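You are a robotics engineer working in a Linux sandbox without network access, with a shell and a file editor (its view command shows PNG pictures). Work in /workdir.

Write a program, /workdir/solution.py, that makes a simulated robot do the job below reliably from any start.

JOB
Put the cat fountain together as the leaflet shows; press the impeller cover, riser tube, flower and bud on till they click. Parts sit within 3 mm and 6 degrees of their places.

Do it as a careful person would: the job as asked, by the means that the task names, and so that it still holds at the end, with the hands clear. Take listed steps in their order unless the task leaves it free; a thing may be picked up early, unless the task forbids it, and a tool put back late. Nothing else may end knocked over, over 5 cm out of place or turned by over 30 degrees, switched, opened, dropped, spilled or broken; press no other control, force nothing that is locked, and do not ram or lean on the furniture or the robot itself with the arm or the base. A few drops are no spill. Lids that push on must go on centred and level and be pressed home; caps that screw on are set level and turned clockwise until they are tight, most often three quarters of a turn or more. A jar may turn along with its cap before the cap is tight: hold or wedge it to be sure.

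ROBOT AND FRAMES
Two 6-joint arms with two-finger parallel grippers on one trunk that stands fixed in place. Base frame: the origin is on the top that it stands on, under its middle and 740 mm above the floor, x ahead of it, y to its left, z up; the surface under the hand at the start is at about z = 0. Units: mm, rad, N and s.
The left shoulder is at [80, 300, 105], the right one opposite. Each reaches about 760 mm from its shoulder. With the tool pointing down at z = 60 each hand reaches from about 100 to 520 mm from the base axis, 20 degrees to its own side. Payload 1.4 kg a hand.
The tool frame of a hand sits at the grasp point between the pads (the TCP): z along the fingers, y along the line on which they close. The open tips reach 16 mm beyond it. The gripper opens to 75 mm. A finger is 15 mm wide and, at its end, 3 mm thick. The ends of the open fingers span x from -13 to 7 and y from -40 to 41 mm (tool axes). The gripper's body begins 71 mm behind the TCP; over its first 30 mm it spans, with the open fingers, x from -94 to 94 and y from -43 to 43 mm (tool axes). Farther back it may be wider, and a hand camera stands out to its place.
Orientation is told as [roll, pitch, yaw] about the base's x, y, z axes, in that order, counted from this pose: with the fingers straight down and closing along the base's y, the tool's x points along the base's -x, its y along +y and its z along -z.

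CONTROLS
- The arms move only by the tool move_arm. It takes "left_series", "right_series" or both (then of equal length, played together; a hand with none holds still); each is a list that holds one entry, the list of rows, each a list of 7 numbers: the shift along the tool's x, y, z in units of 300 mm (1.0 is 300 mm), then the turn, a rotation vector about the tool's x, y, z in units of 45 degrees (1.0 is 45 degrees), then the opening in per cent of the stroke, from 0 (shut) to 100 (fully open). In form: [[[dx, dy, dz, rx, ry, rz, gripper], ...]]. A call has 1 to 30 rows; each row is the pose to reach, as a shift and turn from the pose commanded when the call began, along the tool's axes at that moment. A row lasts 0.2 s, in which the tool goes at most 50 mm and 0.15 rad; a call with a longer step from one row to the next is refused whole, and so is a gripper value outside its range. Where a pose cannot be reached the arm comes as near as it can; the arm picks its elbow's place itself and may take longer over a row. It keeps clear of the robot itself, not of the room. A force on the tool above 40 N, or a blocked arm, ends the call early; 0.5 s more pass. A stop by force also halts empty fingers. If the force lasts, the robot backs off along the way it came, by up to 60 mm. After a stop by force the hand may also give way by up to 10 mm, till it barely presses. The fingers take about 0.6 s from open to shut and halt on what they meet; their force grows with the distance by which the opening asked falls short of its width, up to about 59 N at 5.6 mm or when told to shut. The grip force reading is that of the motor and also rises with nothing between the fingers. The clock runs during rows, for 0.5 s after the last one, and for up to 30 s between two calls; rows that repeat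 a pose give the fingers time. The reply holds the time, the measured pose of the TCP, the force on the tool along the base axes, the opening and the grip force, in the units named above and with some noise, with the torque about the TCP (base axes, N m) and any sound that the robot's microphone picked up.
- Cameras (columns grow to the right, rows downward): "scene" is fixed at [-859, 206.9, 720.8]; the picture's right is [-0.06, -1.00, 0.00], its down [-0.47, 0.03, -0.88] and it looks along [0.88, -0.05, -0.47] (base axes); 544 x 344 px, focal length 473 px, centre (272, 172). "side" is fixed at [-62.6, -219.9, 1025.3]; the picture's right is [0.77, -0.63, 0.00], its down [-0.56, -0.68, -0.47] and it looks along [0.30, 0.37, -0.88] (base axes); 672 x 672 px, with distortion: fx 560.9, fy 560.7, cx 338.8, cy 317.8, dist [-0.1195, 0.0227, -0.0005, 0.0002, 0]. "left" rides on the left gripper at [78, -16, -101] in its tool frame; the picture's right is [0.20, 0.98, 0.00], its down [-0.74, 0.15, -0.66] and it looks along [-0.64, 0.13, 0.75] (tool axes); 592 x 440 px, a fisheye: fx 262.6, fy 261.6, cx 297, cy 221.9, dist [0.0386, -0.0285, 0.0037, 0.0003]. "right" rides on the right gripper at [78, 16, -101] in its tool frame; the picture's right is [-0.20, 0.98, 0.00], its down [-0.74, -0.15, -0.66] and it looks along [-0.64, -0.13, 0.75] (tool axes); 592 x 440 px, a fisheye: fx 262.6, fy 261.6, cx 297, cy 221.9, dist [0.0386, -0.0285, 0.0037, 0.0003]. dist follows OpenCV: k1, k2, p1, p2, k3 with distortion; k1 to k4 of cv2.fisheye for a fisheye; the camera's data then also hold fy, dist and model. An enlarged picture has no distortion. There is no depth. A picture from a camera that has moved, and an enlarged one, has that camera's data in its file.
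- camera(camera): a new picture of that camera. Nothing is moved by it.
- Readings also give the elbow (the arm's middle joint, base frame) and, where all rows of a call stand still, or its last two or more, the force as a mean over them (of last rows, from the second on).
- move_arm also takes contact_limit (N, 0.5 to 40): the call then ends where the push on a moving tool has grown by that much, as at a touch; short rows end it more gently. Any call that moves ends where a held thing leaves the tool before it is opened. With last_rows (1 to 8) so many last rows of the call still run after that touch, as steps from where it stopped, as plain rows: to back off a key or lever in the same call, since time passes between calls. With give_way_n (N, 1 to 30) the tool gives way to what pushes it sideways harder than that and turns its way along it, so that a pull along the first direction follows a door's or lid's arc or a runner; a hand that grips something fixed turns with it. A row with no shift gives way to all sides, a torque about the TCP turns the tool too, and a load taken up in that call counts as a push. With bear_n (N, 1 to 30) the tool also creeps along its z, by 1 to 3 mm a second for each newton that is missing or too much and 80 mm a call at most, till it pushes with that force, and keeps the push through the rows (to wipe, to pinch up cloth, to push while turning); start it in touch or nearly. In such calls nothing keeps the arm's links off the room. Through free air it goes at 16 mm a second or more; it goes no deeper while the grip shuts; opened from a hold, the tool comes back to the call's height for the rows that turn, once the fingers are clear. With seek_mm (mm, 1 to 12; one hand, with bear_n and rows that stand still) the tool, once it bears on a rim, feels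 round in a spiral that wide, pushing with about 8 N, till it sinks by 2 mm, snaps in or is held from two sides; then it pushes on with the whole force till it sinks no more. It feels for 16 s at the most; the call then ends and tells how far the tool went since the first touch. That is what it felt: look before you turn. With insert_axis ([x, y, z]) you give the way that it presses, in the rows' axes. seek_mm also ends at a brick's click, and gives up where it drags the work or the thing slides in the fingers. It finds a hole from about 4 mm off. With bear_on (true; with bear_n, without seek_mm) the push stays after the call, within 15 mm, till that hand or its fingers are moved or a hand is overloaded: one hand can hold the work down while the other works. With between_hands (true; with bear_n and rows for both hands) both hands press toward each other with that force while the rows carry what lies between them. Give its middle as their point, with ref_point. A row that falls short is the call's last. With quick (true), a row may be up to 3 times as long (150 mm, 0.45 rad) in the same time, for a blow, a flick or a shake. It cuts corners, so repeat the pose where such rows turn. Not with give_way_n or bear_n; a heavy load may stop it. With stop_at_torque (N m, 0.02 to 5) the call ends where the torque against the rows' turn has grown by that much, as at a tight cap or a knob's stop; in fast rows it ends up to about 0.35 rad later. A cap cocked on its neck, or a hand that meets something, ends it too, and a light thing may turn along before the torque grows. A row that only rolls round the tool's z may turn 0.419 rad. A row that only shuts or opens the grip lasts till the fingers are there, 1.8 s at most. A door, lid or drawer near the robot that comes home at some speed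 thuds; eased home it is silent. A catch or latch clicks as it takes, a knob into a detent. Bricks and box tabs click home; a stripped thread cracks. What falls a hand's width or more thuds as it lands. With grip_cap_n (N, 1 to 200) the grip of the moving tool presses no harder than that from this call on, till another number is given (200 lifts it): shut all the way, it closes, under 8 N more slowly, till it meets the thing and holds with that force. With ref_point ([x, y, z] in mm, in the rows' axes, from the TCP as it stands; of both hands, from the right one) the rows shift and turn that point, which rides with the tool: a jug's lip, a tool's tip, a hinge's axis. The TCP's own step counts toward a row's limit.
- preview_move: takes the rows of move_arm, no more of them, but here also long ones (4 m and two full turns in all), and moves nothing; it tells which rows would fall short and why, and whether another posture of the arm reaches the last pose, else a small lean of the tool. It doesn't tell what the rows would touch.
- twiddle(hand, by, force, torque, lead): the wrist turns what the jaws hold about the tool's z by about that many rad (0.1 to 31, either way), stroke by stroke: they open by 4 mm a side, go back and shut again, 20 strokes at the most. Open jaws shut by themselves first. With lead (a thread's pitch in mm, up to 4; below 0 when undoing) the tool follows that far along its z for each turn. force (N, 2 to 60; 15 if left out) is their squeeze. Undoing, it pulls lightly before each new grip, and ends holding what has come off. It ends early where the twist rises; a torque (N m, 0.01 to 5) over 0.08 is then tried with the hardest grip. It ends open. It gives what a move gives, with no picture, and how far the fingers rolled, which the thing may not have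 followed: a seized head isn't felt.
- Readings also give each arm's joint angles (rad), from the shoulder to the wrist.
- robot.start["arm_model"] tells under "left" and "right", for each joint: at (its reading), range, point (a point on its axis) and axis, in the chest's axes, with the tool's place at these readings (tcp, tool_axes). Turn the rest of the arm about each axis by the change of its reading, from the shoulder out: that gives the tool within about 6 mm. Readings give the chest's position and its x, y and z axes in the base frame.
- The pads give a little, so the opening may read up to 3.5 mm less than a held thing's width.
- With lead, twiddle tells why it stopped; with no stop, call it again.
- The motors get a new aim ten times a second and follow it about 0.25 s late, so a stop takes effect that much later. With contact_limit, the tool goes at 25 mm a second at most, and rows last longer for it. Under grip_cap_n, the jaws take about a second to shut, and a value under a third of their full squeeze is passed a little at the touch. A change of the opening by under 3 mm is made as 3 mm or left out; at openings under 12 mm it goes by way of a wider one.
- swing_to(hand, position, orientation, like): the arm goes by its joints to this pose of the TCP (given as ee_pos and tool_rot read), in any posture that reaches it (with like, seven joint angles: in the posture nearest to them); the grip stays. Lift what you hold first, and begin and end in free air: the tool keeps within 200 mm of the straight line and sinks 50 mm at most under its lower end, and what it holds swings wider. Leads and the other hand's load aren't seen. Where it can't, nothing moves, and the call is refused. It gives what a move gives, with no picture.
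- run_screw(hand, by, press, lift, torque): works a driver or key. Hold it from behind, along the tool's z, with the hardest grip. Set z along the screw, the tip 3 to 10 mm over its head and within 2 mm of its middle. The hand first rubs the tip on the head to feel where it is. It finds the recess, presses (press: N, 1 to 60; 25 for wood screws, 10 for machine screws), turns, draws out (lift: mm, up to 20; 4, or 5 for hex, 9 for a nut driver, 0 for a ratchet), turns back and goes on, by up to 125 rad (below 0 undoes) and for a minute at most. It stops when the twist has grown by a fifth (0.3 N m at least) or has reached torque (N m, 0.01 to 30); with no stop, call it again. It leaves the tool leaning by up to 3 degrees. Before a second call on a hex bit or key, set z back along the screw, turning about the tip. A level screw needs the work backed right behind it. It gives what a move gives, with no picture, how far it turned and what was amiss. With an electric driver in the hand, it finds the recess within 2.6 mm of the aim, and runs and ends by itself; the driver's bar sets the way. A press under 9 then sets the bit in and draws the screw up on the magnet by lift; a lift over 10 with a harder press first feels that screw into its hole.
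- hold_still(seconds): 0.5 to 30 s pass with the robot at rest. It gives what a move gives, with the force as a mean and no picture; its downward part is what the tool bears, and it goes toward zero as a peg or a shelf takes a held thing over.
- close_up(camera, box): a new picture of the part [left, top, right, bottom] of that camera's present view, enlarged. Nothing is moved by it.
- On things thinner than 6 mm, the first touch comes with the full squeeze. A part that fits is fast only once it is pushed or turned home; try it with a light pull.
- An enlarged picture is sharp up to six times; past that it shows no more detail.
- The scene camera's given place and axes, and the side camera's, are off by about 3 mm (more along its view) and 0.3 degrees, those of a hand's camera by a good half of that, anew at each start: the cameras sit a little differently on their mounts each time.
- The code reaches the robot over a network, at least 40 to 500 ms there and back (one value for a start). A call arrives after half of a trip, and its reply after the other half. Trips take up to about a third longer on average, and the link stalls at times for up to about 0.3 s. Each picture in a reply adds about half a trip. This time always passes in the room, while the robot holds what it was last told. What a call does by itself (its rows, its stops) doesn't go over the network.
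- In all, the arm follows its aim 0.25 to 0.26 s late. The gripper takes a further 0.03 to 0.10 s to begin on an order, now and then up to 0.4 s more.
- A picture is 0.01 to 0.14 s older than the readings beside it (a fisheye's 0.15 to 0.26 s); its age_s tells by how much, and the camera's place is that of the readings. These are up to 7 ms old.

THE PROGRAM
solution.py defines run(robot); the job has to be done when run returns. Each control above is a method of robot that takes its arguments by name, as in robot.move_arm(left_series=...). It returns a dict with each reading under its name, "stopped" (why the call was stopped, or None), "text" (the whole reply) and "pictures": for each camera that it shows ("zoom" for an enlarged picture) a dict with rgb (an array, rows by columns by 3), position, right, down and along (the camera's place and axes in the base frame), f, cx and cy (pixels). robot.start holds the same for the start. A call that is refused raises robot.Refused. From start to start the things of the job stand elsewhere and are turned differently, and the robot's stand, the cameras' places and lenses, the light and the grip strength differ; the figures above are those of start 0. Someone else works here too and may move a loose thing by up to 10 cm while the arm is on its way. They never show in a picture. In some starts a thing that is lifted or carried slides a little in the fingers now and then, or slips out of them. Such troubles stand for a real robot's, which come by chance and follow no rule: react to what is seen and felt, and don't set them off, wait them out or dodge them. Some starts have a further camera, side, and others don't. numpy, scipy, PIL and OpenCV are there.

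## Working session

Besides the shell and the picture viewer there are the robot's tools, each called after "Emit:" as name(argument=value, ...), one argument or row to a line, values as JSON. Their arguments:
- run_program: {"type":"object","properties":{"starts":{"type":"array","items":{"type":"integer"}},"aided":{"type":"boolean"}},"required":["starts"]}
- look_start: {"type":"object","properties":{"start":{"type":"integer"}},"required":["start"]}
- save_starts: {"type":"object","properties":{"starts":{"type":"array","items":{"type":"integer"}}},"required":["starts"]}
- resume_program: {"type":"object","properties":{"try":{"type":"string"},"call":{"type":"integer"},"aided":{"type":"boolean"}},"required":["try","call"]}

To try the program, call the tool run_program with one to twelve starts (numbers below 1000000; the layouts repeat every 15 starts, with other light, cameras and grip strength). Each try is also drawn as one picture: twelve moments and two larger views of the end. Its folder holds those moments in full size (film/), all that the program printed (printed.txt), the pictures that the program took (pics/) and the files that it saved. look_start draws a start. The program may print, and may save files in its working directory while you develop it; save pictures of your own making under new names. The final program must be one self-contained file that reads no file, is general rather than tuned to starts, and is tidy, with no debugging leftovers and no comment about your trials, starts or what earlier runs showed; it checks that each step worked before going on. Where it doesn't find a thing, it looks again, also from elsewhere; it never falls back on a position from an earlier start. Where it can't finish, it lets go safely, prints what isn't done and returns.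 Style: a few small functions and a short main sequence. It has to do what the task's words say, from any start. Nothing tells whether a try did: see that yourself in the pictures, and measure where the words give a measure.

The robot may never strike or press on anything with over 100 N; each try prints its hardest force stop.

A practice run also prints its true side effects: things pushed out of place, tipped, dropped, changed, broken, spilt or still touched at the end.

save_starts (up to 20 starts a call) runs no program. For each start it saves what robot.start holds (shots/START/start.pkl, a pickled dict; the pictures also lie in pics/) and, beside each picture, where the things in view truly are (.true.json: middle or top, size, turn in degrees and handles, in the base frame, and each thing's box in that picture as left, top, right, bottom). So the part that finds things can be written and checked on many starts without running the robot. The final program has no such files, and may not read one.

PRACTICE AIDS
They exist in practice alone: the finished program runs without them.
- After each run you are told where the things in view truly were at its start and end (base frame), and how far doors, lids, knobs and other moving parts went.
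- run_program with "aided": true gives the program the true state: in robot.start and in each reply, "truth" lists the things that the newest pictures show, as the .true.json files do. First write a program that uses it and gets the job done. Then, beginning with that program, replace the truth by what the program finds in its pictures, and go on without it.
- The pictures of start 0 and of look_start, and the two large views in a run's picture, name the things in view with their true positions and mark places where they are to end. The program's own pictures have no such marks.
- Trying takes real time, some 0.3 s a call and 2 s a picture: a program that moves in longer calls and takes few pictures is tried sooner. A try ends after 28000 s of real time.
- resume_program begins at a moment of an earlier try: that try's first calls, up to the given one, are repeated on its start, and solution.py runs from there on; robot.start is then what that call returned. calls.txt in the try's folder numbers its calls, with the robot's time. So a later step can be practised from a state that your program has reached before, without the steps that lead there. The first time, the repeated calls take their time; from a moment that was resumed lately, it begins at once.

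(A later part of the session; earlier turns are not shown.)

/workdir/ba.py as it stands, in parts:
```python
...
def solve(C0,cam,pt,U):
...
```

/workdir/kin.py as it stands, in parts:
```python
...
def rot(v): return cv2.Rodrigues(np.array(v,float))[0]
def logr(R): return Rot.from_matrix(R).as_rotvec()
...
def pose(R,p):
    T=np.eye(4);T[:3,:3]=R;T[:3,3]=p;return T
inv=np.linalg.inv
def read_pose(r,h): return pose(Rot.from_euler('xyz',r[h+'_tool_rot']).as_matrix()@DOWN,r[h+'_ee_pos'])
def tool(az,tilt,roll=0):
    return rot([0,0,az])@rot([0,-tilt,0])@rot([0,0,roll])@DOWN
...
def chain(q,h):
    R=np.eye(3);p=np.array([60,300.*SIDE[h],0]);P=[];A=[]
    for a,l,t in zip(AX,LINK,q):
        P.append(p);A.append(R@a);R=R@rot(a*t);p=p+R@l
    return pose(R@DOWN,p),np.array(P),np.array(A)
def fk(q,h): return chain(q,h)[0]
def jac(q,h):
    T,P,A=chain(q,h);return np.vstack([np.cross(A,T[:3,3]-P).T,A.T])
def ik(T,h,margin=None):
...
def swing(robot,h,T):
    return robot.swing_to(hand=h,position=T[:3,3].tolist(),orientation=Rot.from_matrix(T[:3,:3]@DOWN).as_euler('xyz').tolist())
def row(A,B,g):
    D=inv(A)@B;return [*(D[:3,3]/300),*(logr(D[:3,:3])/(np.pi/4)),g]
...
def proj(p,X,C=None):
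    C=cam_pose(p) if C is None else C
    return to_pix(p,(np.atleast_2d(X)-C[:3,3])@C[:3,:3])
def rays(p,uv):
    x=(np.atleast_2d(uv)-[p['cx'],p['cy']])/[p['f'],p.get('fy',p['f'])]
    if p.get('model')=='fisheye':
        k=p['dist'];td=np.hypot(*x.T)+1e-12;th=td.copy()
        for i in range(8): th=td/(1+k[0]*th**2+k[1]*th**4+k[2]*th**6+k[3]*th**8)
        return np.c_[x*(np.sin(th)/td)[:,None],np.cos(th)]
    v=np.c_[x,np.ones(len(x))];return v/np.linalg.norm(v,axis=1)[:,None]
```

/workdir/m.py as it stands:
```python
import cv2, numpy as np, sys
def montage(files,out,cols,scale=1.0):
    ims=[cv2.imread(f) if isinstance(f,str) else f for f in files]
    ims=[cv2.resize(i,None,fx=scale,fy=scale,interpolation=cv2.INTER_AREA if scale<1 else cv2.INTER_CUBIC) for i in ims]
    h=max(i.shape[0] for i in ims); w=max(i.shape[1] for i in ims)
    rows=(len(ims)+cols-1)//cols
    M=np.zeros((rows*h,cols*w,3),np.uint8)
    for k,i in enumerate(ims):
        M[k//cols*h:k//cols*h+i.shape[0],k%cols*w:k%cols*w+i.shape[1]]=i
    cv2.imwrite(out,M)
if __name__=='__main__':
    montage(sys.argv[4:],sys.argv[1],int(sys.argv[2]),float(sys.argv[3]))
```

```bash
cd /workdir; cat > t8.py <<'E'
from kin import *
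from scipy.optimize import least_squares
def ex(v): return pose(rot(v[3:]),v[:3])
def lg(T): return np.r_[T[:3,3],logr(T[:3,:3])]
def grav(q,h):
    T,P,A=chain(q,h);pts=[(1,(P[1]+P[2])/2,1.2),(2,(P[2]+P[3])/2,.85),(3,P[3]*.5+P[4]*.5,.46),(4,P[4],.35),(5,P[4]+T[:3,2]*50,.55)]
    return np.array([sum(np.cross(c-P[j],[0,0,-9.81*m])@A[j] for k,c,m in pts if k>=j) for j in range(6)])/1000
for run in ('4','6','21'):
  d=pickle.load(open(f'runs/006_start{run}/ba.pkl','rb'))
  for h in ('left','right'):
    D=[]
    for l,C0,C,n in zip(d['log'],d['C0'],d['C'],d['cnt']):
        if n<130 or l['h']!=h:continue
        M=read_pose(l['r'],h);q=ik(M,h);D.append((q,inv(M)@C0,C,grav(q,h),q-ik(l['cmd'],h)))
    for mode in range(6):
        def f(x):
            R=[]
            for q,X,C,g,fr in D:
                dq=np.zeros(6)
                if mode>=1:dq[1:5]+=x[13:17]
                if mode>=2:dq[1:5]+=x[17:21]*g[1:5]
                if mode>=3:dq+=x[21:27]*np.tanh(fr/0.005)
                if mode>=4:dq+=x[27:33]*np.sin(q)+x[33:39]*np.cos(q)
                if mode>=5:dq[4:]+=x[39:41]*np.tanh(g[4:]/0.05)
                T=ex(x[:6])@fk(q+dq,h)@ex(x[6:12])@X;T[:3,3]*=1+x[12]
                R.append(lg(inv(T)@C)*[1,1,1,300,300,300])
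            return np.r_[np.ravel(R),x*1e-3]
        s=least_squares(f,np.zeros(41),loss='soft_l1',x_scale='jac',max_nfev=12);x=s.x;R=s.fun[:-41].reshape(-1,6)
        print(run,h,len(D),mode,'rms mm',np.sqrt((R[:,:3]**2).mean()).round(2),'deg',np.degrees(np.sqrt((R[:,3:]**2).mean())/300).round(3),'G',x[:3],np.degrees(x[3:6]),'E',x[6:9],np.degrees(x[9:12]),'s%.3f'%x[12],np.degrees(x[13:[13,17,21,27,39,41][mode]]) if mode<4 else '')
E
export OMP_NUM_THREADS=1 OPENBLAS_NUM_THREADS=1; time python3 t8.py
```

```text
4 left 36 0 rms mm 1.23 deg 0.26 G [ 4.12 10.74 -6.12] [ 0.21 -1.73 -1.19] E [-3.17 -5.15  0.92] [ 0.12 -0.43 -6.61] s-0.000 []
4 left 36 1 rms mm 0.71 deg 0.146 G [ 3.   15.56 -3.52] [ 0.34 -1.36 -1.19] E [-0.79 -5.52 -1.54] [ 0.06 -0.13 -6.58] s-0.012 [ 0.73 -0.69 -0.78 -0.04]
4 left 36 2 rms mm 0.68 deg 0.125 G [ 3.51 15.95 -1.72] [ 0.36 -1.42 -1.17] E [-0.63 -5.53 -0.25] [ 0.03 -0.12 -6.57] s-0.014 [ 0.47 -1.33 -0.99 -0.07  0.04  0.18  0.3   2.29]
4 left 36 3 rms mm 0.63 deg 0.079 G [ 2.85 15.8  -2.66] [ 0.39 -1.38 -1.22] E [-0.7  -5.28 -0.75] [-0.01 -0.13 -6.57] s-0.013 [ 0.49 -0.96 -0.92 -0.11  0.04  0.09  0.18  1.12  0.2  -0.01  0.    0.08  0.11  0.07]
4 left 36 4 rms mm 0.63 deg 0.086 G [ 2.53 15.55 -2.53] [ 0.39 -1.4  -1.28] E [-0.77 -5.34 -1.1 ] [ 0.04 -0.11 -6.66] s-0.011 
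4 left 36 5 rms mm 0.63 deg 0.091 G [ 2.56 15.63 -2.37] [ 0.39 -1.41 -1.3 ] E [-0.76 -5.36 -1.08] [ 0.05 -0.11 -6.69] s-0.012 
4 right 33 0 rms mm 1.96 deg 0.517 G [ 5.26  0.92 11.6 ] [ 0.18  1.31 -1.08] E [ 2.14  3.25 -1.77] [-1.03  0.53  1.11] s-0.030 []
4 right 33 1 rms mm 0.45 deg 0.136 G [19.35  7.75 -4.16] [ 0.11 -0.63 -1.94] E [-2.23  1.01 -3.01] [-0.12 -0.14  0.98] s-0.013 [-0.17  0.02  2.43  2.11]
4 right 33 2 rms mm 0.46 deg 0.107 G [20.36  7.48 -2.71] [ 0.19 -0.78 -1.95] E [-1.9   1.04 -2.31] [-0.11 -0.09  0.97] s-0.016 [-0.22 -0.61  2.41  2.12  0.04  0.14  0.07  2.36]
4 right 33 3 rms mm 0.38 deg 0.055 G [20.28  7.81 -2.91] [ 0.21 -0.8  -1.98] E [-1.73  0.94 -2.3 ] [-0.1  -0.04  0.95] s-0.015 [-0.23 -0.29  2.32  2.16  0.05  0.06  0.18  1.52  0.21  0.05  0.02  0.04  0.11  0.06]
4 right 33 4 rms mm 0.38 deg 0.049 G [19.61  8.38 -3.69] [ 0.2  -0.79 -1.86] E [-1.81  0.92 -2.61] [-0.09 -0.03  0.93] s-0.013 
4 right 33 5 rms mm 0.37 deg 0.048 G [19.73  8.39 -3.86] [ 0.19 -0.78 -1.89] E [-1.81  0.91 -2.6 ] [-0.1  -0.02  0.95] s-0.013 
6 left 30 0 rms mm 2.14 deg 0.599 G [ 1.45 -4.21 -5.82] [-0.28 -1.91 -0.03] E [-3.09 -0.44  3.  ] [-0.31 -0.97 -1.96] s0.009 []
6 left 30 1 rms mm 0.78 deg 0.155 G [-5.38  5.27 -1.97] [ 0.41 -0.63 -0.44] E [ 1.67 -1.18 -2.25] [-0.01 -0.09 -2.12] s-0.006 [ 0.24 -0.04 -2.56  0.51]
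6 left 30 2 rms mm 0.74 deg 0.13 G [-4.37  5.71  0.52] [ 0.41 -0.78 -0.42] E [ 1.94 -1.17 -0.71] [-0.04 -0.06 -2.13] s-0.009 [-0.05 -0.17 -2.89  0.47  0.05  0.1   0.43  3.36]
6 left 30 3 rms mm 0.68 deg 0.087 G [-5.08  5.56 -0.18] [ 0.43 -0.72 -0.47] E [ 1.85 -1.02 -1.36] [-0.07 -0.06 -2.13] s-0.007 [-0.04  0.45 -2.97  0.45  0.05 -0.03  0.38  2.47  0.23  0.05  0.04  0.06  0.1   0.06]
6 left 30 4 rms mm 0.61 deg 0.082 G [-5.72  6.14  3.81] [ 0.44 -0.7  -0.55] E [ 2.24 -1.11 -1.8 ] [-0.05 -0.06 -2.13] s-0.009 
6 left 30 5 rms mm 0.61 deg 0.082 G [-5.77  6.2   3.83] [ 0.44 -0.71 -0.57] E [ 2.26 -1.11 -1.8 ] [-0.05 -0.06 -2.14] s-0.009 
6 right 39 0 rms mm 2.42 deg 0.66 G [ 10.01 -11.     2.37] [-1.29  1.34 -0.1 ] E [ 4.49  4.15 -6.79] [0.34 0.72 3.87] s-0.023 []
6 right 39 1 rms mm 0.56 deg 0.133 G [18.43  0.45 -8.28] [-0.04 -0.78  0.27] E [-2.14  2.89 -6.09] [ 0.04 -0.34  4.07] s-0.006 [ 0.05 -0.    3.48 -0.76]
6 right 39 2 rms mm 0.65 deg 0.132 G [17.44 -0.36 -2.59] [ 0.04 -0.71  0.35] E [-1.36  3.49 -4.47] [ 0.01 -0.23  4.07] s-0.008 [-0.17  0.54  2.35 -0.9   0.03  0.05  0.61  1.79]
6 right 39 3 rms mm 0.38 deg 0.052 G [19.64  0.4  -6.54] [ 0.05 -0.98  0.26] E [-1.33  3.33 -5.36] [ 0.04 -0.23  4.03] s-0.008 [ 0.03 -0.41  3.28 -0.74  0.04  0.1   0.2   1.87  0.21  0.04  0.02  0.02  0.08  0.07]
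6 right 39 4 rms mm 0.38 deg 0.045 G [19.7   0.72 -6.84] [ 0.05 -0.96  0.26] E [-1.35  3.31 -5.38] [ 0.04 -0.22  4.03] s-0.007 
6 right 39 5 rms mm 0.37 deg 0.044 G [19.76  0.7  -6.86] [ 0.04 -0.96  0.25] E [-1.34  3.32 -5.36] [ 0.04 -0.22  4.04] s-0.007 
21 left 29 0 rms mm 1.97 deg 0.569 G [-1.82 -4.91 -4.11] [-0.39 -1.94 -0.13] E [-4.21  0.1   5.37] [-0.44 -0.94 -1.83] s0.013 []
21 left 29 1 rms mm 0.53 deg 0.133 G [-7.    5.5  -0.94] [ 0.35 -0.8  -0.51] E [ 0.88 -1.02 -1.04] [-0.14 -0.14 -2.03] s-0.005 [ 0.51 -0.26 -2.46  0.41]
21 left 29 2 rms mm 0.49 deg 0.111 G [-6.11  5.83  0.96] [ 0.35 -0.93 -0.48] E [ 1.17 -1.03  0.35] [-0.15 -0.09 -2.02] s-0.007 [ 0.26 -0.67 -2.69  0.36  0.05  0.14  0.3   2.79]
21 left 29 3 rms mm 0.45 deg 0.067 G [-6.61  5.73  0.32] [ 0.37 -0.89 -0.52] E [ 1.07 -0.99  0.04] [-0.17 -0.1  -2.01] s-0.006 [ 0.27 -0.58 -2.68  0.33  0.04  0.11  0.27  1.99  0.22  0.02  0.03  0.02  0.09  0.06]
21 left 29 4 rms mm 0.43 deg 0.062 G [-6.96  4.81 -1.24] [ 0.36 -0.88 -0.52] E [ 0.81 -0.92 -0.27] [-0.19 -0.11 -2.07] s-0.003 
21 left 29 5 rms mm 0.44 deg 0.061 G [-6.92  4.77 -1.28] [ 0.36 -0.88 -0.51] E [ 0.79 -0.92 -0.28] [-0.19 -0.11 -2.07] s-0.003 
21 right 38 0 rms mm 2.42 deg 0.668 G [  7.13 -11.11   4.44] [-1.24  1.19 -0.27] E [ 2.23  4.28 -1.41] [0.15 0.88 3.85] s-0.019 []
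21 right 38 1 rms mm 0.58 deg 0.144 G [16.04  0.57 -6.92] [ 0.01 -0.85  0.14] E [-4.49  3.5  -1.82] [-0.15 -0.24  4.05] s-0.002 [-0.05  0.06  3.49 -0.76]
21 right 38 2 rms mm 0.57 deg 0.117 G [17.35  0.2  -5.34] [ 0.08 -1.03  0.13] E [-4.13  3.62 -1.02] [-0.16 -0.16  4.06] s-0.005 [-0.18 -0.49  3.38 -0.75  0.05  0.14  0.15  2.4 ]
21 right 38 3 rms mm 0.48 deg 0.07 G [16.99  0.68 -5.11] [ 0.11 -1.08  0.1 ] E [-3.9   3.62 -0.96] [-0.15 -0.13  4.01] s-0.003 [-0.13 -0.11  3.23 -0.72  0.05  0.07  0.22  1.98  0.2   0.04  0.02  0.03  0.09  0.06]
21 right 38 4 rms mm 0.64 deg 0.129 G [11.28  0.36 -1.83] [ 0.1  -0.7   0.61] E [-3.98  3.52  0.26] [-0.16 -0.11  3.36] s-0.002 
21 right 38 5 rms mm 0.49 deg 0.09 G [15.87 -0.1  -3.71] [ 0.12 -1.22  0.57] E [-3.47  3.82 -0.86] [-0.18 -0.11  4.29] s-0.005 
real	3m9.366s
user	3m9.023s
sys	0m0.136s
```

```bash
cd /workdir
cat > solution.py <<'E'
import sys
sys.path.insert(0,'/workdir')
from kin import *
def run(robot):
    s=robot.start;log=[]
    for c in ('scene','side'):
      p=s['pictures'][c];H,W=p['rgb'].shape[:2]
      for t in s['truth']:
        if t['name'] in('drying stand',):continue
        u,v=proj(p,t['centre'])[0]; h=max(20,np.linalg.norm(t['size'])*0.52*p['f']/np.linalg.norm(p['position']-t['centre']))
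        try: log.append((t,c,robot.close_up(camera=c,box=[int(u-h),int(v-h),int(u+h),int(v+h)])['pictures']['zoom']))
        except Exception as e: pass
    pickle.dump(log,open('log.pkl','wb'))
E
```

```text
(no output)
```

Emit:
run_program(
  starts=[0,6,7],
  aided=true,
)

```text
start 0: the program ran to its end; ended at 15 s after 26 calls; force stops 0; side effects: none; picture: runs/007_start0/film.png
truly, at the start (base frame, mm): fountain basin middle [325.0, 162.0, 48.0], turned 81.0 degrees; fountain pump middle [599.0, 182.0, 22.0], turned -67.0 degrees; pump impeller middle [403.0, 12.0, 14.0], turned 173.0 degrees; sponge sleeve middle [678.0, 407.0, 12.0], turned -2.0 degrees; filter deck middle [503.0, 331.0, 11.0], turned -130.0 degrees; carbon filter middle [205.0, -207.0, 8.0], turned 1.0 degrees; carbon filter middle [-3.0, -149.0, 8.0], turned 156.0 degrees; drinking dish middle [141.0, -64.0, 13.0], turned -135.0 degrees; impeller cover middle [496.0, 84.0, 11.0], turned -98.0 degrees; riser tube middle [273.0, -149.0, 53.0], turned -123.0 degrees; flower spout middle [763.0, 460.0, 15.0], turned -174.0 degrees; flower bud middle [217.0, -287.0, 9.0], turned -126.0 degrees; drying stand middle [290.0, -122.0, 12.0], turned -123.0 degrees; leaflet middle [652.0, -2.0, 133.0], turned -143.0 degrees
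truly, at the end (base frame, mm): fountain basin middle [325.0, 162.0, 48.0], turned 81.0 degrees; fountain pump middle [599.0, 182.0, 22.0], turned -67.0 degrees; pump impeller middle [403.0, 12.0, 14.0], turned 173.0 degrees; sponge sleeve middle [678.0, 407.0, 12.0], turned -2.0 degrees; filter deck middle [503.0, 331.0, 11.0], turned -130.0 degrees; carbon filter middle [205.0, -207.0, 8.0], turned 1.0 degrees; carbon filter middle [-3.0, -149.0, 8.0], turned 156.0 degrees; drinking dish middle [141.0, -64.0, 13.0], turned -135.0 degrees; impeller cover middle [496.0, 84.0, 11.0], turned -98.0 degrees; riser tube middle [273.0, -149.0, 53.0], turned -123.0 degrees; flower spout middle [763.0, 460.0, 15.0], turned -174.0 degrees; flower bud middle [217.0, -287.0, 9.0], turned -126.0 degrees; drying stand middle [290.0, -122.0, 12.0], turned -123.0 degrees; leaflet middle [652.0, -2.0, 133.0], turned -143.0 degrees

start 6: the program ran to its end; ended at 19 s after 26 calls; force stops 0; side effects: none; picture: runs/007_start6/film.png
truly, at the start (base frame, mm): fountain basin middle [298.0, 79.0, 48.0], turned -118.0 degrees; fountain pump middle [479.0, 201.0, 22.0], turned 126.0 degrees; pump impeller middle [476.0, 35.0, 14.0], turned -68.0 degrees; sponge sleeve middle [436.0, 378.0, 12.0], turned 93.0 degrees; filter deck middle [280.0, 313.0, 11.0], turned 9.0 degrees; carbon filter middle [278.0, -413.0, 8.0], turned 22.0 degrees; carbon filter middle [517.0, -301.0, 8.0], turned -13.0 degrees; drinking dish middle [319.0, -167.0, 13.0], turned -86.0 degrees; impeller cover middle [464.0, 297.0, 11.0], turned -162.0 degrees; riser tube middle [483.0, -175.0, 53.0], turned -90.0 degrees; flower spout middle [333.0, 524.0, 15.0], turned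 -92.0 degrees; flower bud middle [246.0, -307.0, 9.0], turned 97.0 degrees; drying stand middle [483.0, -143.0, 12.0], turned -90.0 degrees; leaflet middle [675.0, 41.0, 133.0], turned -100.0 degrees
truly, at the end (base frame, mm): fountain basin middle [298.0, 79.0, 48.0], turned -118.0 degrees; fountain pump middle [479.0, 201.0, 22.0], turned 126.0 degrees; pump impeller middle [476.0, 35.0, 14.0], turned -68.0 degrees; sponge sleeve middle [436.0, 378.0, 12.0], turned 93.0 degrees; filter deck middle [280.0, 313.0, 11.0], turned 9.0 degrees; carbon filter middle [278.0, -413.0, 8.0], turned 22.0 degrees; carbon filter middle [517.0, -301.0, 8.0], turned -13.0 degrees; drinking dish middle [319.0, -167.0, 13.0], turned -86.0 degrees; impeller cover middle [464.0, 297.0, 11.0], turned -162.0 degrees; riser tube middle [483.0, -175.0, 53.0], turned -90.0 degrees; flower spout middle [333.0, 524.0, 15.0], turned -92.0 degrees; flower bud middle [246.0, -307.0, 9.0], turned 97.0 degrees; drying stand middle [483.0, -143.0, 12.0], turned -90.0 degrees; leaflet middle [675.0, 41.0, 133.0], turned -100.0 degrees

start 7: the program ran to its end; ended at 6 s after 24 calls; force stops 0; side effects: none; picture: runs/007_start7/film.png
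truly, at the start (base frame, mm): fountain basin middle [328.0, -218.0, 48.0], turned 26.0 degrees; fountain pump middle [510.0, -12.0, 22.0], turned -155.0 degrees; pump impeller middle [500.0, -221.0, 14.0], turned 151.0 degrees; sponge sleeve middle [319.0, 238.0, 12.0], turned 58.0 degrees; filter deck middle [189.0, 30.0, 11.0], turned 153.0 degrees; carbon filter middle [585.0, -669.0, 8.0], turned -15.0 degrees; carbon filter middle [525.0, -334.0, 8.0], turned 152.0 degrees; drinking dish middle [212.0, -467.0, 13.0], turned 77.0 degrees; impeller cover middle [372.0, 43.0, 11.0], turned -140.0 degrees; riser tube middle [456.0, -486.0, 53.0], turned -52.0 degrees; flower spout middle [588.0, 147.0, 15.0], turned 129.0 degrees; flower bud middle [422.0, -641.0, 9.0], turned -5.0 degrees; drying stand middle [437.0, -460.0, 12.0], turned -52.0 degrees
truly, at the end (base frame, mm): fountain basin middle [328.0, -218.0, 48.0], turned 26.0 degrees; fountain pump middle [510.0, -12.0, 22.0], turned -155.0 degrees; pump impeller middle [500.0, -221.0, 14.0], turned 151.0 degrees; sponge sleeve middle [319.0, 238.0, 12.0], turned 58.0 degrees; filter deck middle [189.0, 30.0, 11.0], turned 153.0 degrees; carbon filter middle [585.0, -669.0, 8.0], turned -15.0 degrees; carbon filter middle [525.0, -334.0, 8.0], turned 152.0 degrees; drinking dish middle [212.0, -467.0, 13.0], turned 77.0 degrees; impeller cover middle [372.0, 43.0, 11.0], turned -140.0 degrees; riser tube middle [456.0, -486.0, 53.0], turned -52.0 degrees; flower spout middle [588.0, 147.0, 15.0], turned 129.0 degrees; flower bud middle [422.0, -641.0, 9.0], turned -5.0 degrees; drying stand middle [437.0, -460.0, 12.0], turned -52.0 degrees
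```

```bash
cd /workdir; cat > rect.py <<'E'
from kin import *
from m import montage
def top(p,t,z,half,px=600,gain=1,vert=False):
    n=px;g=(np.arange(n)+.5)/n*2*half-half;U,V=np.meshgrid(g,-g);c=np.array(t['centre']);
    if vert:
        d=c-p['position'];d[2]=0;d/=np.linalg.norm(d);e=np.array([d[1],-d[0],0]);X=np.r_[c[:2],0]+U.reshape(-1,1)*e+(V.reshape(-1,1)+z)*[0,0,1]
    else: X=np.c_[U.ravel(),V.ravel(),np.full(n*n,z)]@rot([0,0,np.radians(t['yaw'])]).T+np.r_[c[:2],0]
    uv=(proj(p,X)-.5).reshape(n,n,2).astype(np.float32)
    im=cv2.remap(p['rgb'][:,:,::-1],uv,None,cv2.INTER_CUBIC);im=np.clip(im.astype(float)*gain,0,255).astype(np.uint8)
    st=20 if half>60 else 10 if half>25 else 5
    for k in range(-int(half//st),int(half//st)+1):
        u=int((k*st+half)/2/half*n);cv2.line(im,(u,0),(u,8),(0,255,0));cv2.line(im,(0,n-u),(8,n-u),(0,255,0));cv2.putText(im,str(k*st),(u-8,20),0,.35,(0,255,0));cv2.putText(im,str(k*st+(z if vert else 0)),(10,n-u+3),0,.35,(0,255,0))
        for j in range(-int(half//st),int(half//st)+1): im[min(n-1,n-u),min(n-1,int((j*st+half)/2/half*n))]=(0,255,0)
    return im
def get(run,name,c): return [(p,t) for t,cc,p in pickle.load(open(f'runs/007_start{run}/log.pkl','rb')) if name in t['name'] and cc==c][0]
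if __name__=='__main__':
    montage([top(*get(0,'basin','side'),96,110),top(*get(0,'basin','side'),8,110),get(0,'basin','side')[0]['rgb'][:,:,::-1],get(7,'basin','scene')[0]['rgb'][:,:,::-1],top(*get(0,'dish','side'),12,110),top(*get(6,'deck','side'),4,110)],'v/a.png',3)
E
python3 rect.py
```

```text
(no output)
```

View /workdir/v/a.png

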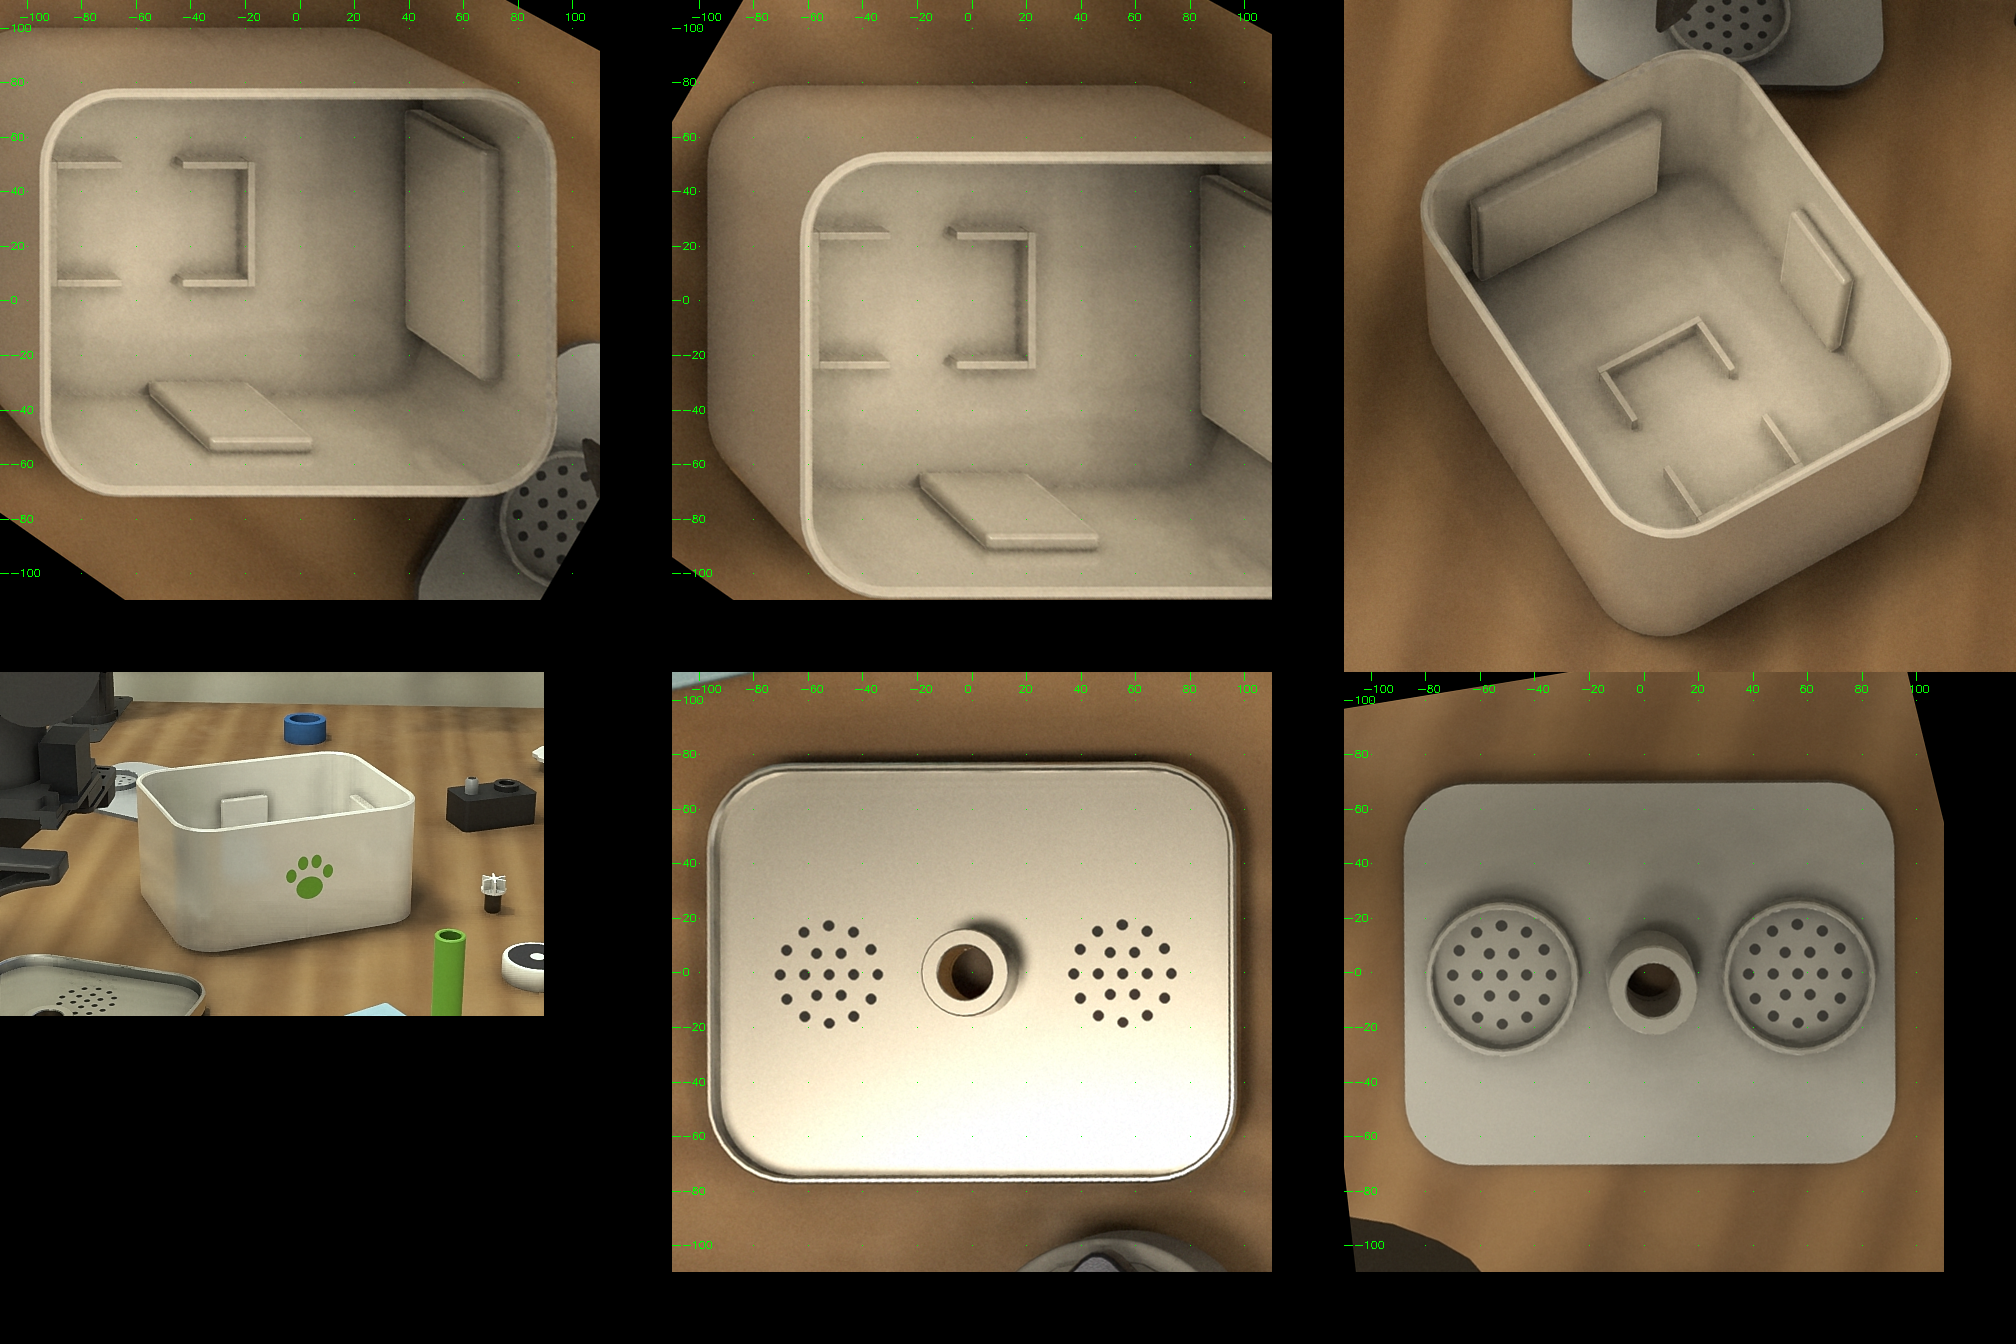

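```bash
cd /workdir; cat > t9.py <<'E'
from rect import *
L=[]
for n,z,hf,g in [('fountain pump',20,45,2.2),('pump impeller',15,22,1),('carbon',10,30,1),('riser',55,60,1),('bud',10,20,1),('sleeve',15,30,1.2),('spout',15,32,1),('dish',15,40,1.3)]:
    try: L.append(top(*get(7,n,'scene'),z,hf,420,g,True))
    except Exception as e: print(n,e)
for n,z,hf,g in [('fountain pump',32,45,2.5),('pump impeller',28,22,1),('carbon',16,30,1),('cover',21,22,1),('bud',10,20,1),('sleeve',24,30,1.2),('spout',18,32,1)]:
    L.append(top(*get(0 if n!='spout' else 6,n,'side'),z,hf,420,g))
L.append(top(*get(6,'spout','scene'),15,32,420,1,True))
montage(L,'v/a.png',4)
E
python3 t9.py
```

```text
(no output)
```

View /workdir/v/a.png

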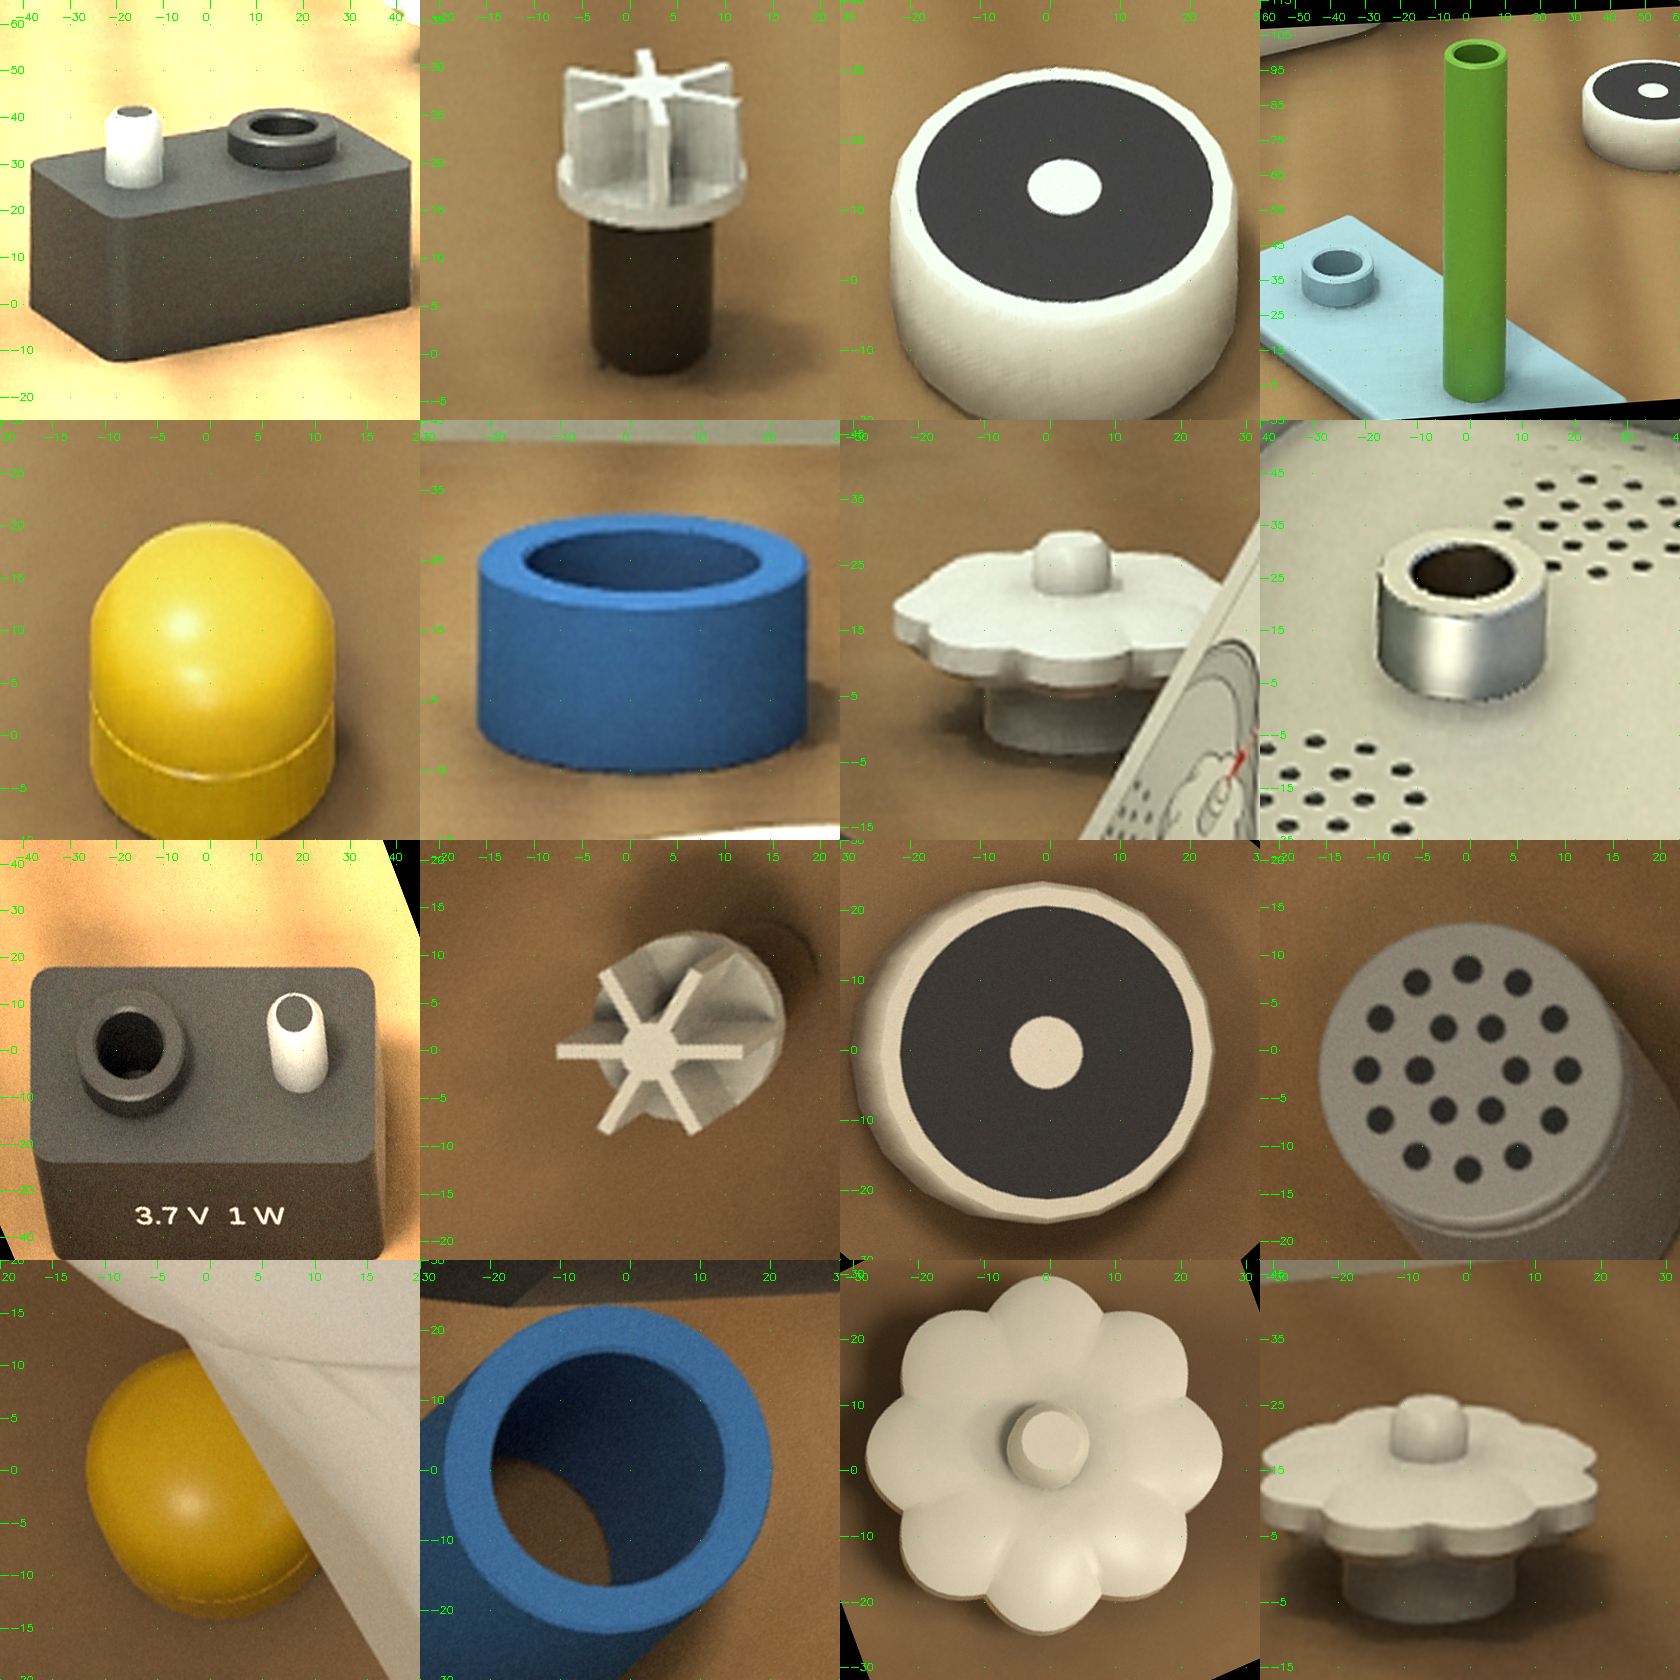

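```bash
cd /workdir
cat > t10.py <<'E'
from kin import *
from scipy.optimize import least_squares
st,log=pickle.load(open('runs/006_start4/log.pkl','rb'))
D=[]
for l in log[:45]:
    h=l['h'];r=l['r'];q=ik(read_pose(r,h),h);D.append((jac(q,h)*np.array([1e-3]*3+[1]*3)[:,None],q-ik(l['cmd'],h),np.r_[r[h+'_mean force'],r[h+'_torque']]))
for L in (1,.5,.3,.1,0):
  def f(x):
    R=[]
    for Jm,e,F in D:
        t=x[:6]*e
        if L==0: W=np.r_[np.linalg.lstsq(Jm[:3].T,t,rcond=None)[0],F[3:]]
        else: W=np.linalg.solve(Jm@Jm.T+np.diag([1e-9]*3+[x[6]**2]*3)*(L<1),Jm@t)
        R.append((W-F)*[1,1,1,10,10,10])
    return np.ravel(R)
  s=least_squares(f,np.array([80,80,80,10,10,10,L]));print(L,s.x,np.sqrt((s.fun.reshape(-1,6)**2).mean(0)))
E
python3 t10.py
cat > solution.py <<'E'
import sys
sys.path.insert(0,'/workdir')
from kin import *
def run(robot):
    p=robot.start['pictures']['scene'];L=[]
    d=np.array([300,-330,190])-p['position'];az=np.arctan2(d[1],d[0])
    for yaw,g in [(az-np.pi/2,100),(az,100),(az,0),(az-np.pi/2,0)]:
        T=pose(tool(yaw,0),[300,-400,150]);r=swing(robot,'right',T)
        r=robot.move_arm(right_series=[[[0,0,0,0,0,0,g]]*3])
        u,v=proj(p,np.array(r['right_ee_pos'])+[0,0,80])[0]
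        L.append((r,robot.close_up(camera='scene',box=[int(u-130),int(v-85),int(u+130),int(v+85)])['pictures']['zoom'],robot.camera(camera='right')['pictures']['right']))
    pickle.dump(L,open('grip.pkl','wb'))
    h='left'
    for T in (pose(tool(0.3,0.2),[360,400,70]),pose(tool(0.3,0.1,1.2),[260,400,70])):
        swing(robot,h,T);cmd=T;q=ik(T,h);U=T.copy();U[2,3]+=8;up=ik(U,h)-q;s=np.where(abs(up)>.003,-np.sign(up),1)
        up=-s*np.maximum(abs(up),.012);lead=np.array([7,14,17,16,14,11])*1e-3*s;d0=lead.copy();print('up',up*1000)
        for it in range(9):
            if it==6: q=q+np.array([1,-1,1,1,-1,1])*.002
            n=3 if it<4 else 6
            Q=[q+up-d0]*2+[q+up+lead]+[q+up*(1-k/n)+lead for k in range(1,n+1)]
            P=[fk(x,h) for x in Q];r=robot.move_arm(left_series=[[row(cmd,x,100) for x in P]]);cmd=P[-1]
            M=read_pose(r,h);e=q-ik(M,h);r=robot.hold_still(seconds=.5);M2=read_pose(r,h);print(it,e*1000,M[:3,3]-fk(q,h)[:3,3],M2[:3,3]-M[:3,3],lead*1000);lead+=e
E
```

```text
1 [15.74 -9.53 17.58  2.84  3.03  4.36  1.  ] [3.47 2.67 3.55 1.55 2.29 0.54]
0.5 [ 98.82  23.61 210.57   2.42  11.21  74.8    4.1 ] [1.17 1.26 1.75 0.84 0.88 0.44]
0.3 [ 98.82  23.61 210.57   2.42  11.21  74.8    4.1 ] [1.17 1.26 1.75 0.84 0.88 0.44]
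0.1 [ 98.82  23.61 210.57   2.42  11.21  74.81   4.1 ] [1.17 1.26 1.75 0.84 0.88 0.44]
0 [ 89.83  20.92 218.44   1.2    0.21  41.45   0.  ] [1.17 1.27 1.74 0.   0.   0.  ]
```

Emit:
run_program(
  starts=[7],
)

```text
start 7: the program ran to its end; ended at 75 s after 54 calls; force stops 0; side effects: none; picture: runs/008_start7/film.png
truly, at the start (base frame, mm): fountain basin middle [328.0, -218.0, 48.0], turned 26.0 degrees; fountain pump middle [510.0, -12.0, 22.0], turned -155.0 degrees; pump impeller middle [500.0, -221.0, 14.0], turned 151.0 degrees; sponge sleeve middle [319.0, 238.0, 12.0], turned 58.0 degrees; filter deck middle [189.0, 30.0, 11.0], turned 153.0 degrees; carbon filter middle [585.0, -669.0, 8.0], turned -15.0 degrees; carbon filter middle [525.0, -334.0, 8.0], turned 152.0 degrees; drinking dish middle [212.0, -467.0, 13.0], turned 77.0 degrees; impeller cover middle [372.0, 43.0, 11.0], turned -140.0 degrees; riser tube middle [456.0, -486.0, 53.0], turned -52.0 degrees; flower spout middle [588.0, 147.0, 15.0], turned 129.0 degrees; flower bud middle [422.0, -641.0, 9.0], turned -5.0 degrees; drying stand middle [437.0, -460.0, 12.0], turned -52.0 degrees
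truly, at the end (base frame, mm): fountain basin middle [328.0, -218.0, 48.0], turned 26.0 degrees; fountain pump middle [510.0, -12.0, 22.0], turned -155.0 degrees; pump impeller middle [500.0, -221.0, 14.0], turned 151.0 degrees; sponge sleeve middle [319.0, 238.0, 12.0], turned 58.0 degrees; filter deck middle [189.0, 30.0, 11.0], turned 153.0 degrees; carbon filter middle [585.0, -669.0, 8.0], turned -15.0 degrees; carbon filter middle [525.0, -334.0, 8.0], turned 152.0 degrees; drinking dish middle [212.0, -467.0, 13.0], turned 77.0 degrees; impeller cover middle [372.0, 43.0, 11.0], turned -140.0 degrees; riser tube middle [456.0, -486.0, 53.0], turned -52.0 degrees; flower spout middle [588.0, 147.0, 15.0], turned 129.0 degrees; flower bud middle [422.0, -641.0, 9.0], turned -5.0 degrees; drying stand middle [437.0, -460.0, 12.0], turned -52.0 degrees
up [-12.   -12.   -25.62  31.28 -12.   -12.  ]
0 [ 2.31 -3.75 -9.23  5.05 -3.03  0.71] [-1.5 -0.7 -3.4] [ 0.4  0.8 -0.2] [  7.  14.  17. -16.  14.  11.]
1 [-2.5   3.5   6.77 -9.28  0.12  0.48] [-0.4  0.7  2.7] [ 0.7  0.3 -0.4] [  9.31  10.25   7.77 -10.95  10.97  11.71]
2 [-2.95  0.75 -2.97  5.17  2.25  0.92] [ 0.2  0.7 -0.5] [ 0.   0.9 -1.8] [  6.81  13.75  14.54 -20.23  11.09  12.19]
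3 [ 0.74 -1.01 -2.84  2.81  1.83 -0.72] [-0.  -0.6 -1. ] [ 0.3  0.4 -0.1] [  3.86  14.51  11.56 -15.06  13.34  13.12]
4 [-0.04 -0.23  8.63 -2.34 -2.46  1.97] [1.7 1.1 2.1] [ 0.2  0.2 -0.1] [  4.6   13.5    8.72 -12.25  15.17  12.4 ]
5 [ 1.09 -1.03 -2.34 -2.59 -1.76  1.89] [-1.3 -0.4 -0.9] [0.9 0.3 0.2] [  4.56  13.27  17.35 -14.59  12.72  14.37]
6 [-0.57 -0.18  3.05  1.13 -2.25  0.59] [0.93 0.92 0.72] [ 0.   0.8 -0.1] [  5.65  12.24  15.01 -17.18  10.96  16.26]
7 [-1.94  0.51 -7.37  3.81  0.92 -2.94] [-1.27 -0.08 -1.68] [0.5 0.2 0. ] [  5.09  12.06  18.06 -16.05   8.71  16.85]
8 [ 2.63  2.69 -0.68 -1.13  3.25  3.34] [ 0.03 -1.28  0.62] [0.4 0.1 0. ] [  3.14  12.58  10.69 -12.24   9.63  13.91]
up [-12.   -12.   -26.91  33.47 -12.   -12.  ]
0 [ 1.18  6.88 -8.96  1.47 -2.6   2.69] [-1.9 -1.1 -0.9] [ 0.   0.4 -0.9] [  7.  14.  17. -16.  14.  11.]
1 [ -4.84 -12.1   11.35  -4.58  -0.22   1.4 ] [0.9 2.1 0.3] [ 0.3  0.4 -1.1] [  8.18  20.88   8.04 -14.53  11.4   13.69]
2 [ 0.54  4.65 -3.12  2.27 -1.73  0.39] [-0.3  0.   0.1] [ 0.3  0.4 -1.1] [  3.34   8.78  19.39 -19.11  11.19  15.09]
3 [ 3.62 -4.67 -1.25  2.41  3.68 -1.29] [ 0.8 -1.2 -1.1] [ 0.7  0.5 -0.4] [  3.88  13.43  16.27 -16.84   9.46  15.48]
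4 [-5.56 -0.01  0.45 -3.01 -0.27  3.21] [-1.2  0.8  0.1] [0.2 0.2 0. ] [  7.5    8.76  15.02 -14.44  13.13  14.19]
5 [ 4.87  1.03  0.12  6.31 -3.34 -5.73] [1.7 0.4 0.1] [ 0.2  0.2 -0.1] [  1.93   8.75  15.47 -17.45  12.87  17.4 ]
6 [-5.23  0.23 -2.02 -1.45  0.9   6.6 ] [-1.47  0.37 -0.42] [0.4 0.4 0. ] [  6.8    9.78  15.59 -11.14   9.53  11.67]
7 [ 4.61 -1.56  3.58 -3.03 -5.62 -8.79] [ 0.53 -0.03  0.38] [0.1 0.2 0. ] [  1.57  10.01  13.57 -12.6   10.43  18.27]
8 [ 2.72  4.94 -4.78  2.82  4.06 -0.46] [ 0.23 -1.43 -0.02] [0.1 0.2 0. ] [  6.18   8.45  17.15 -15.63   4.81   9.48]
```

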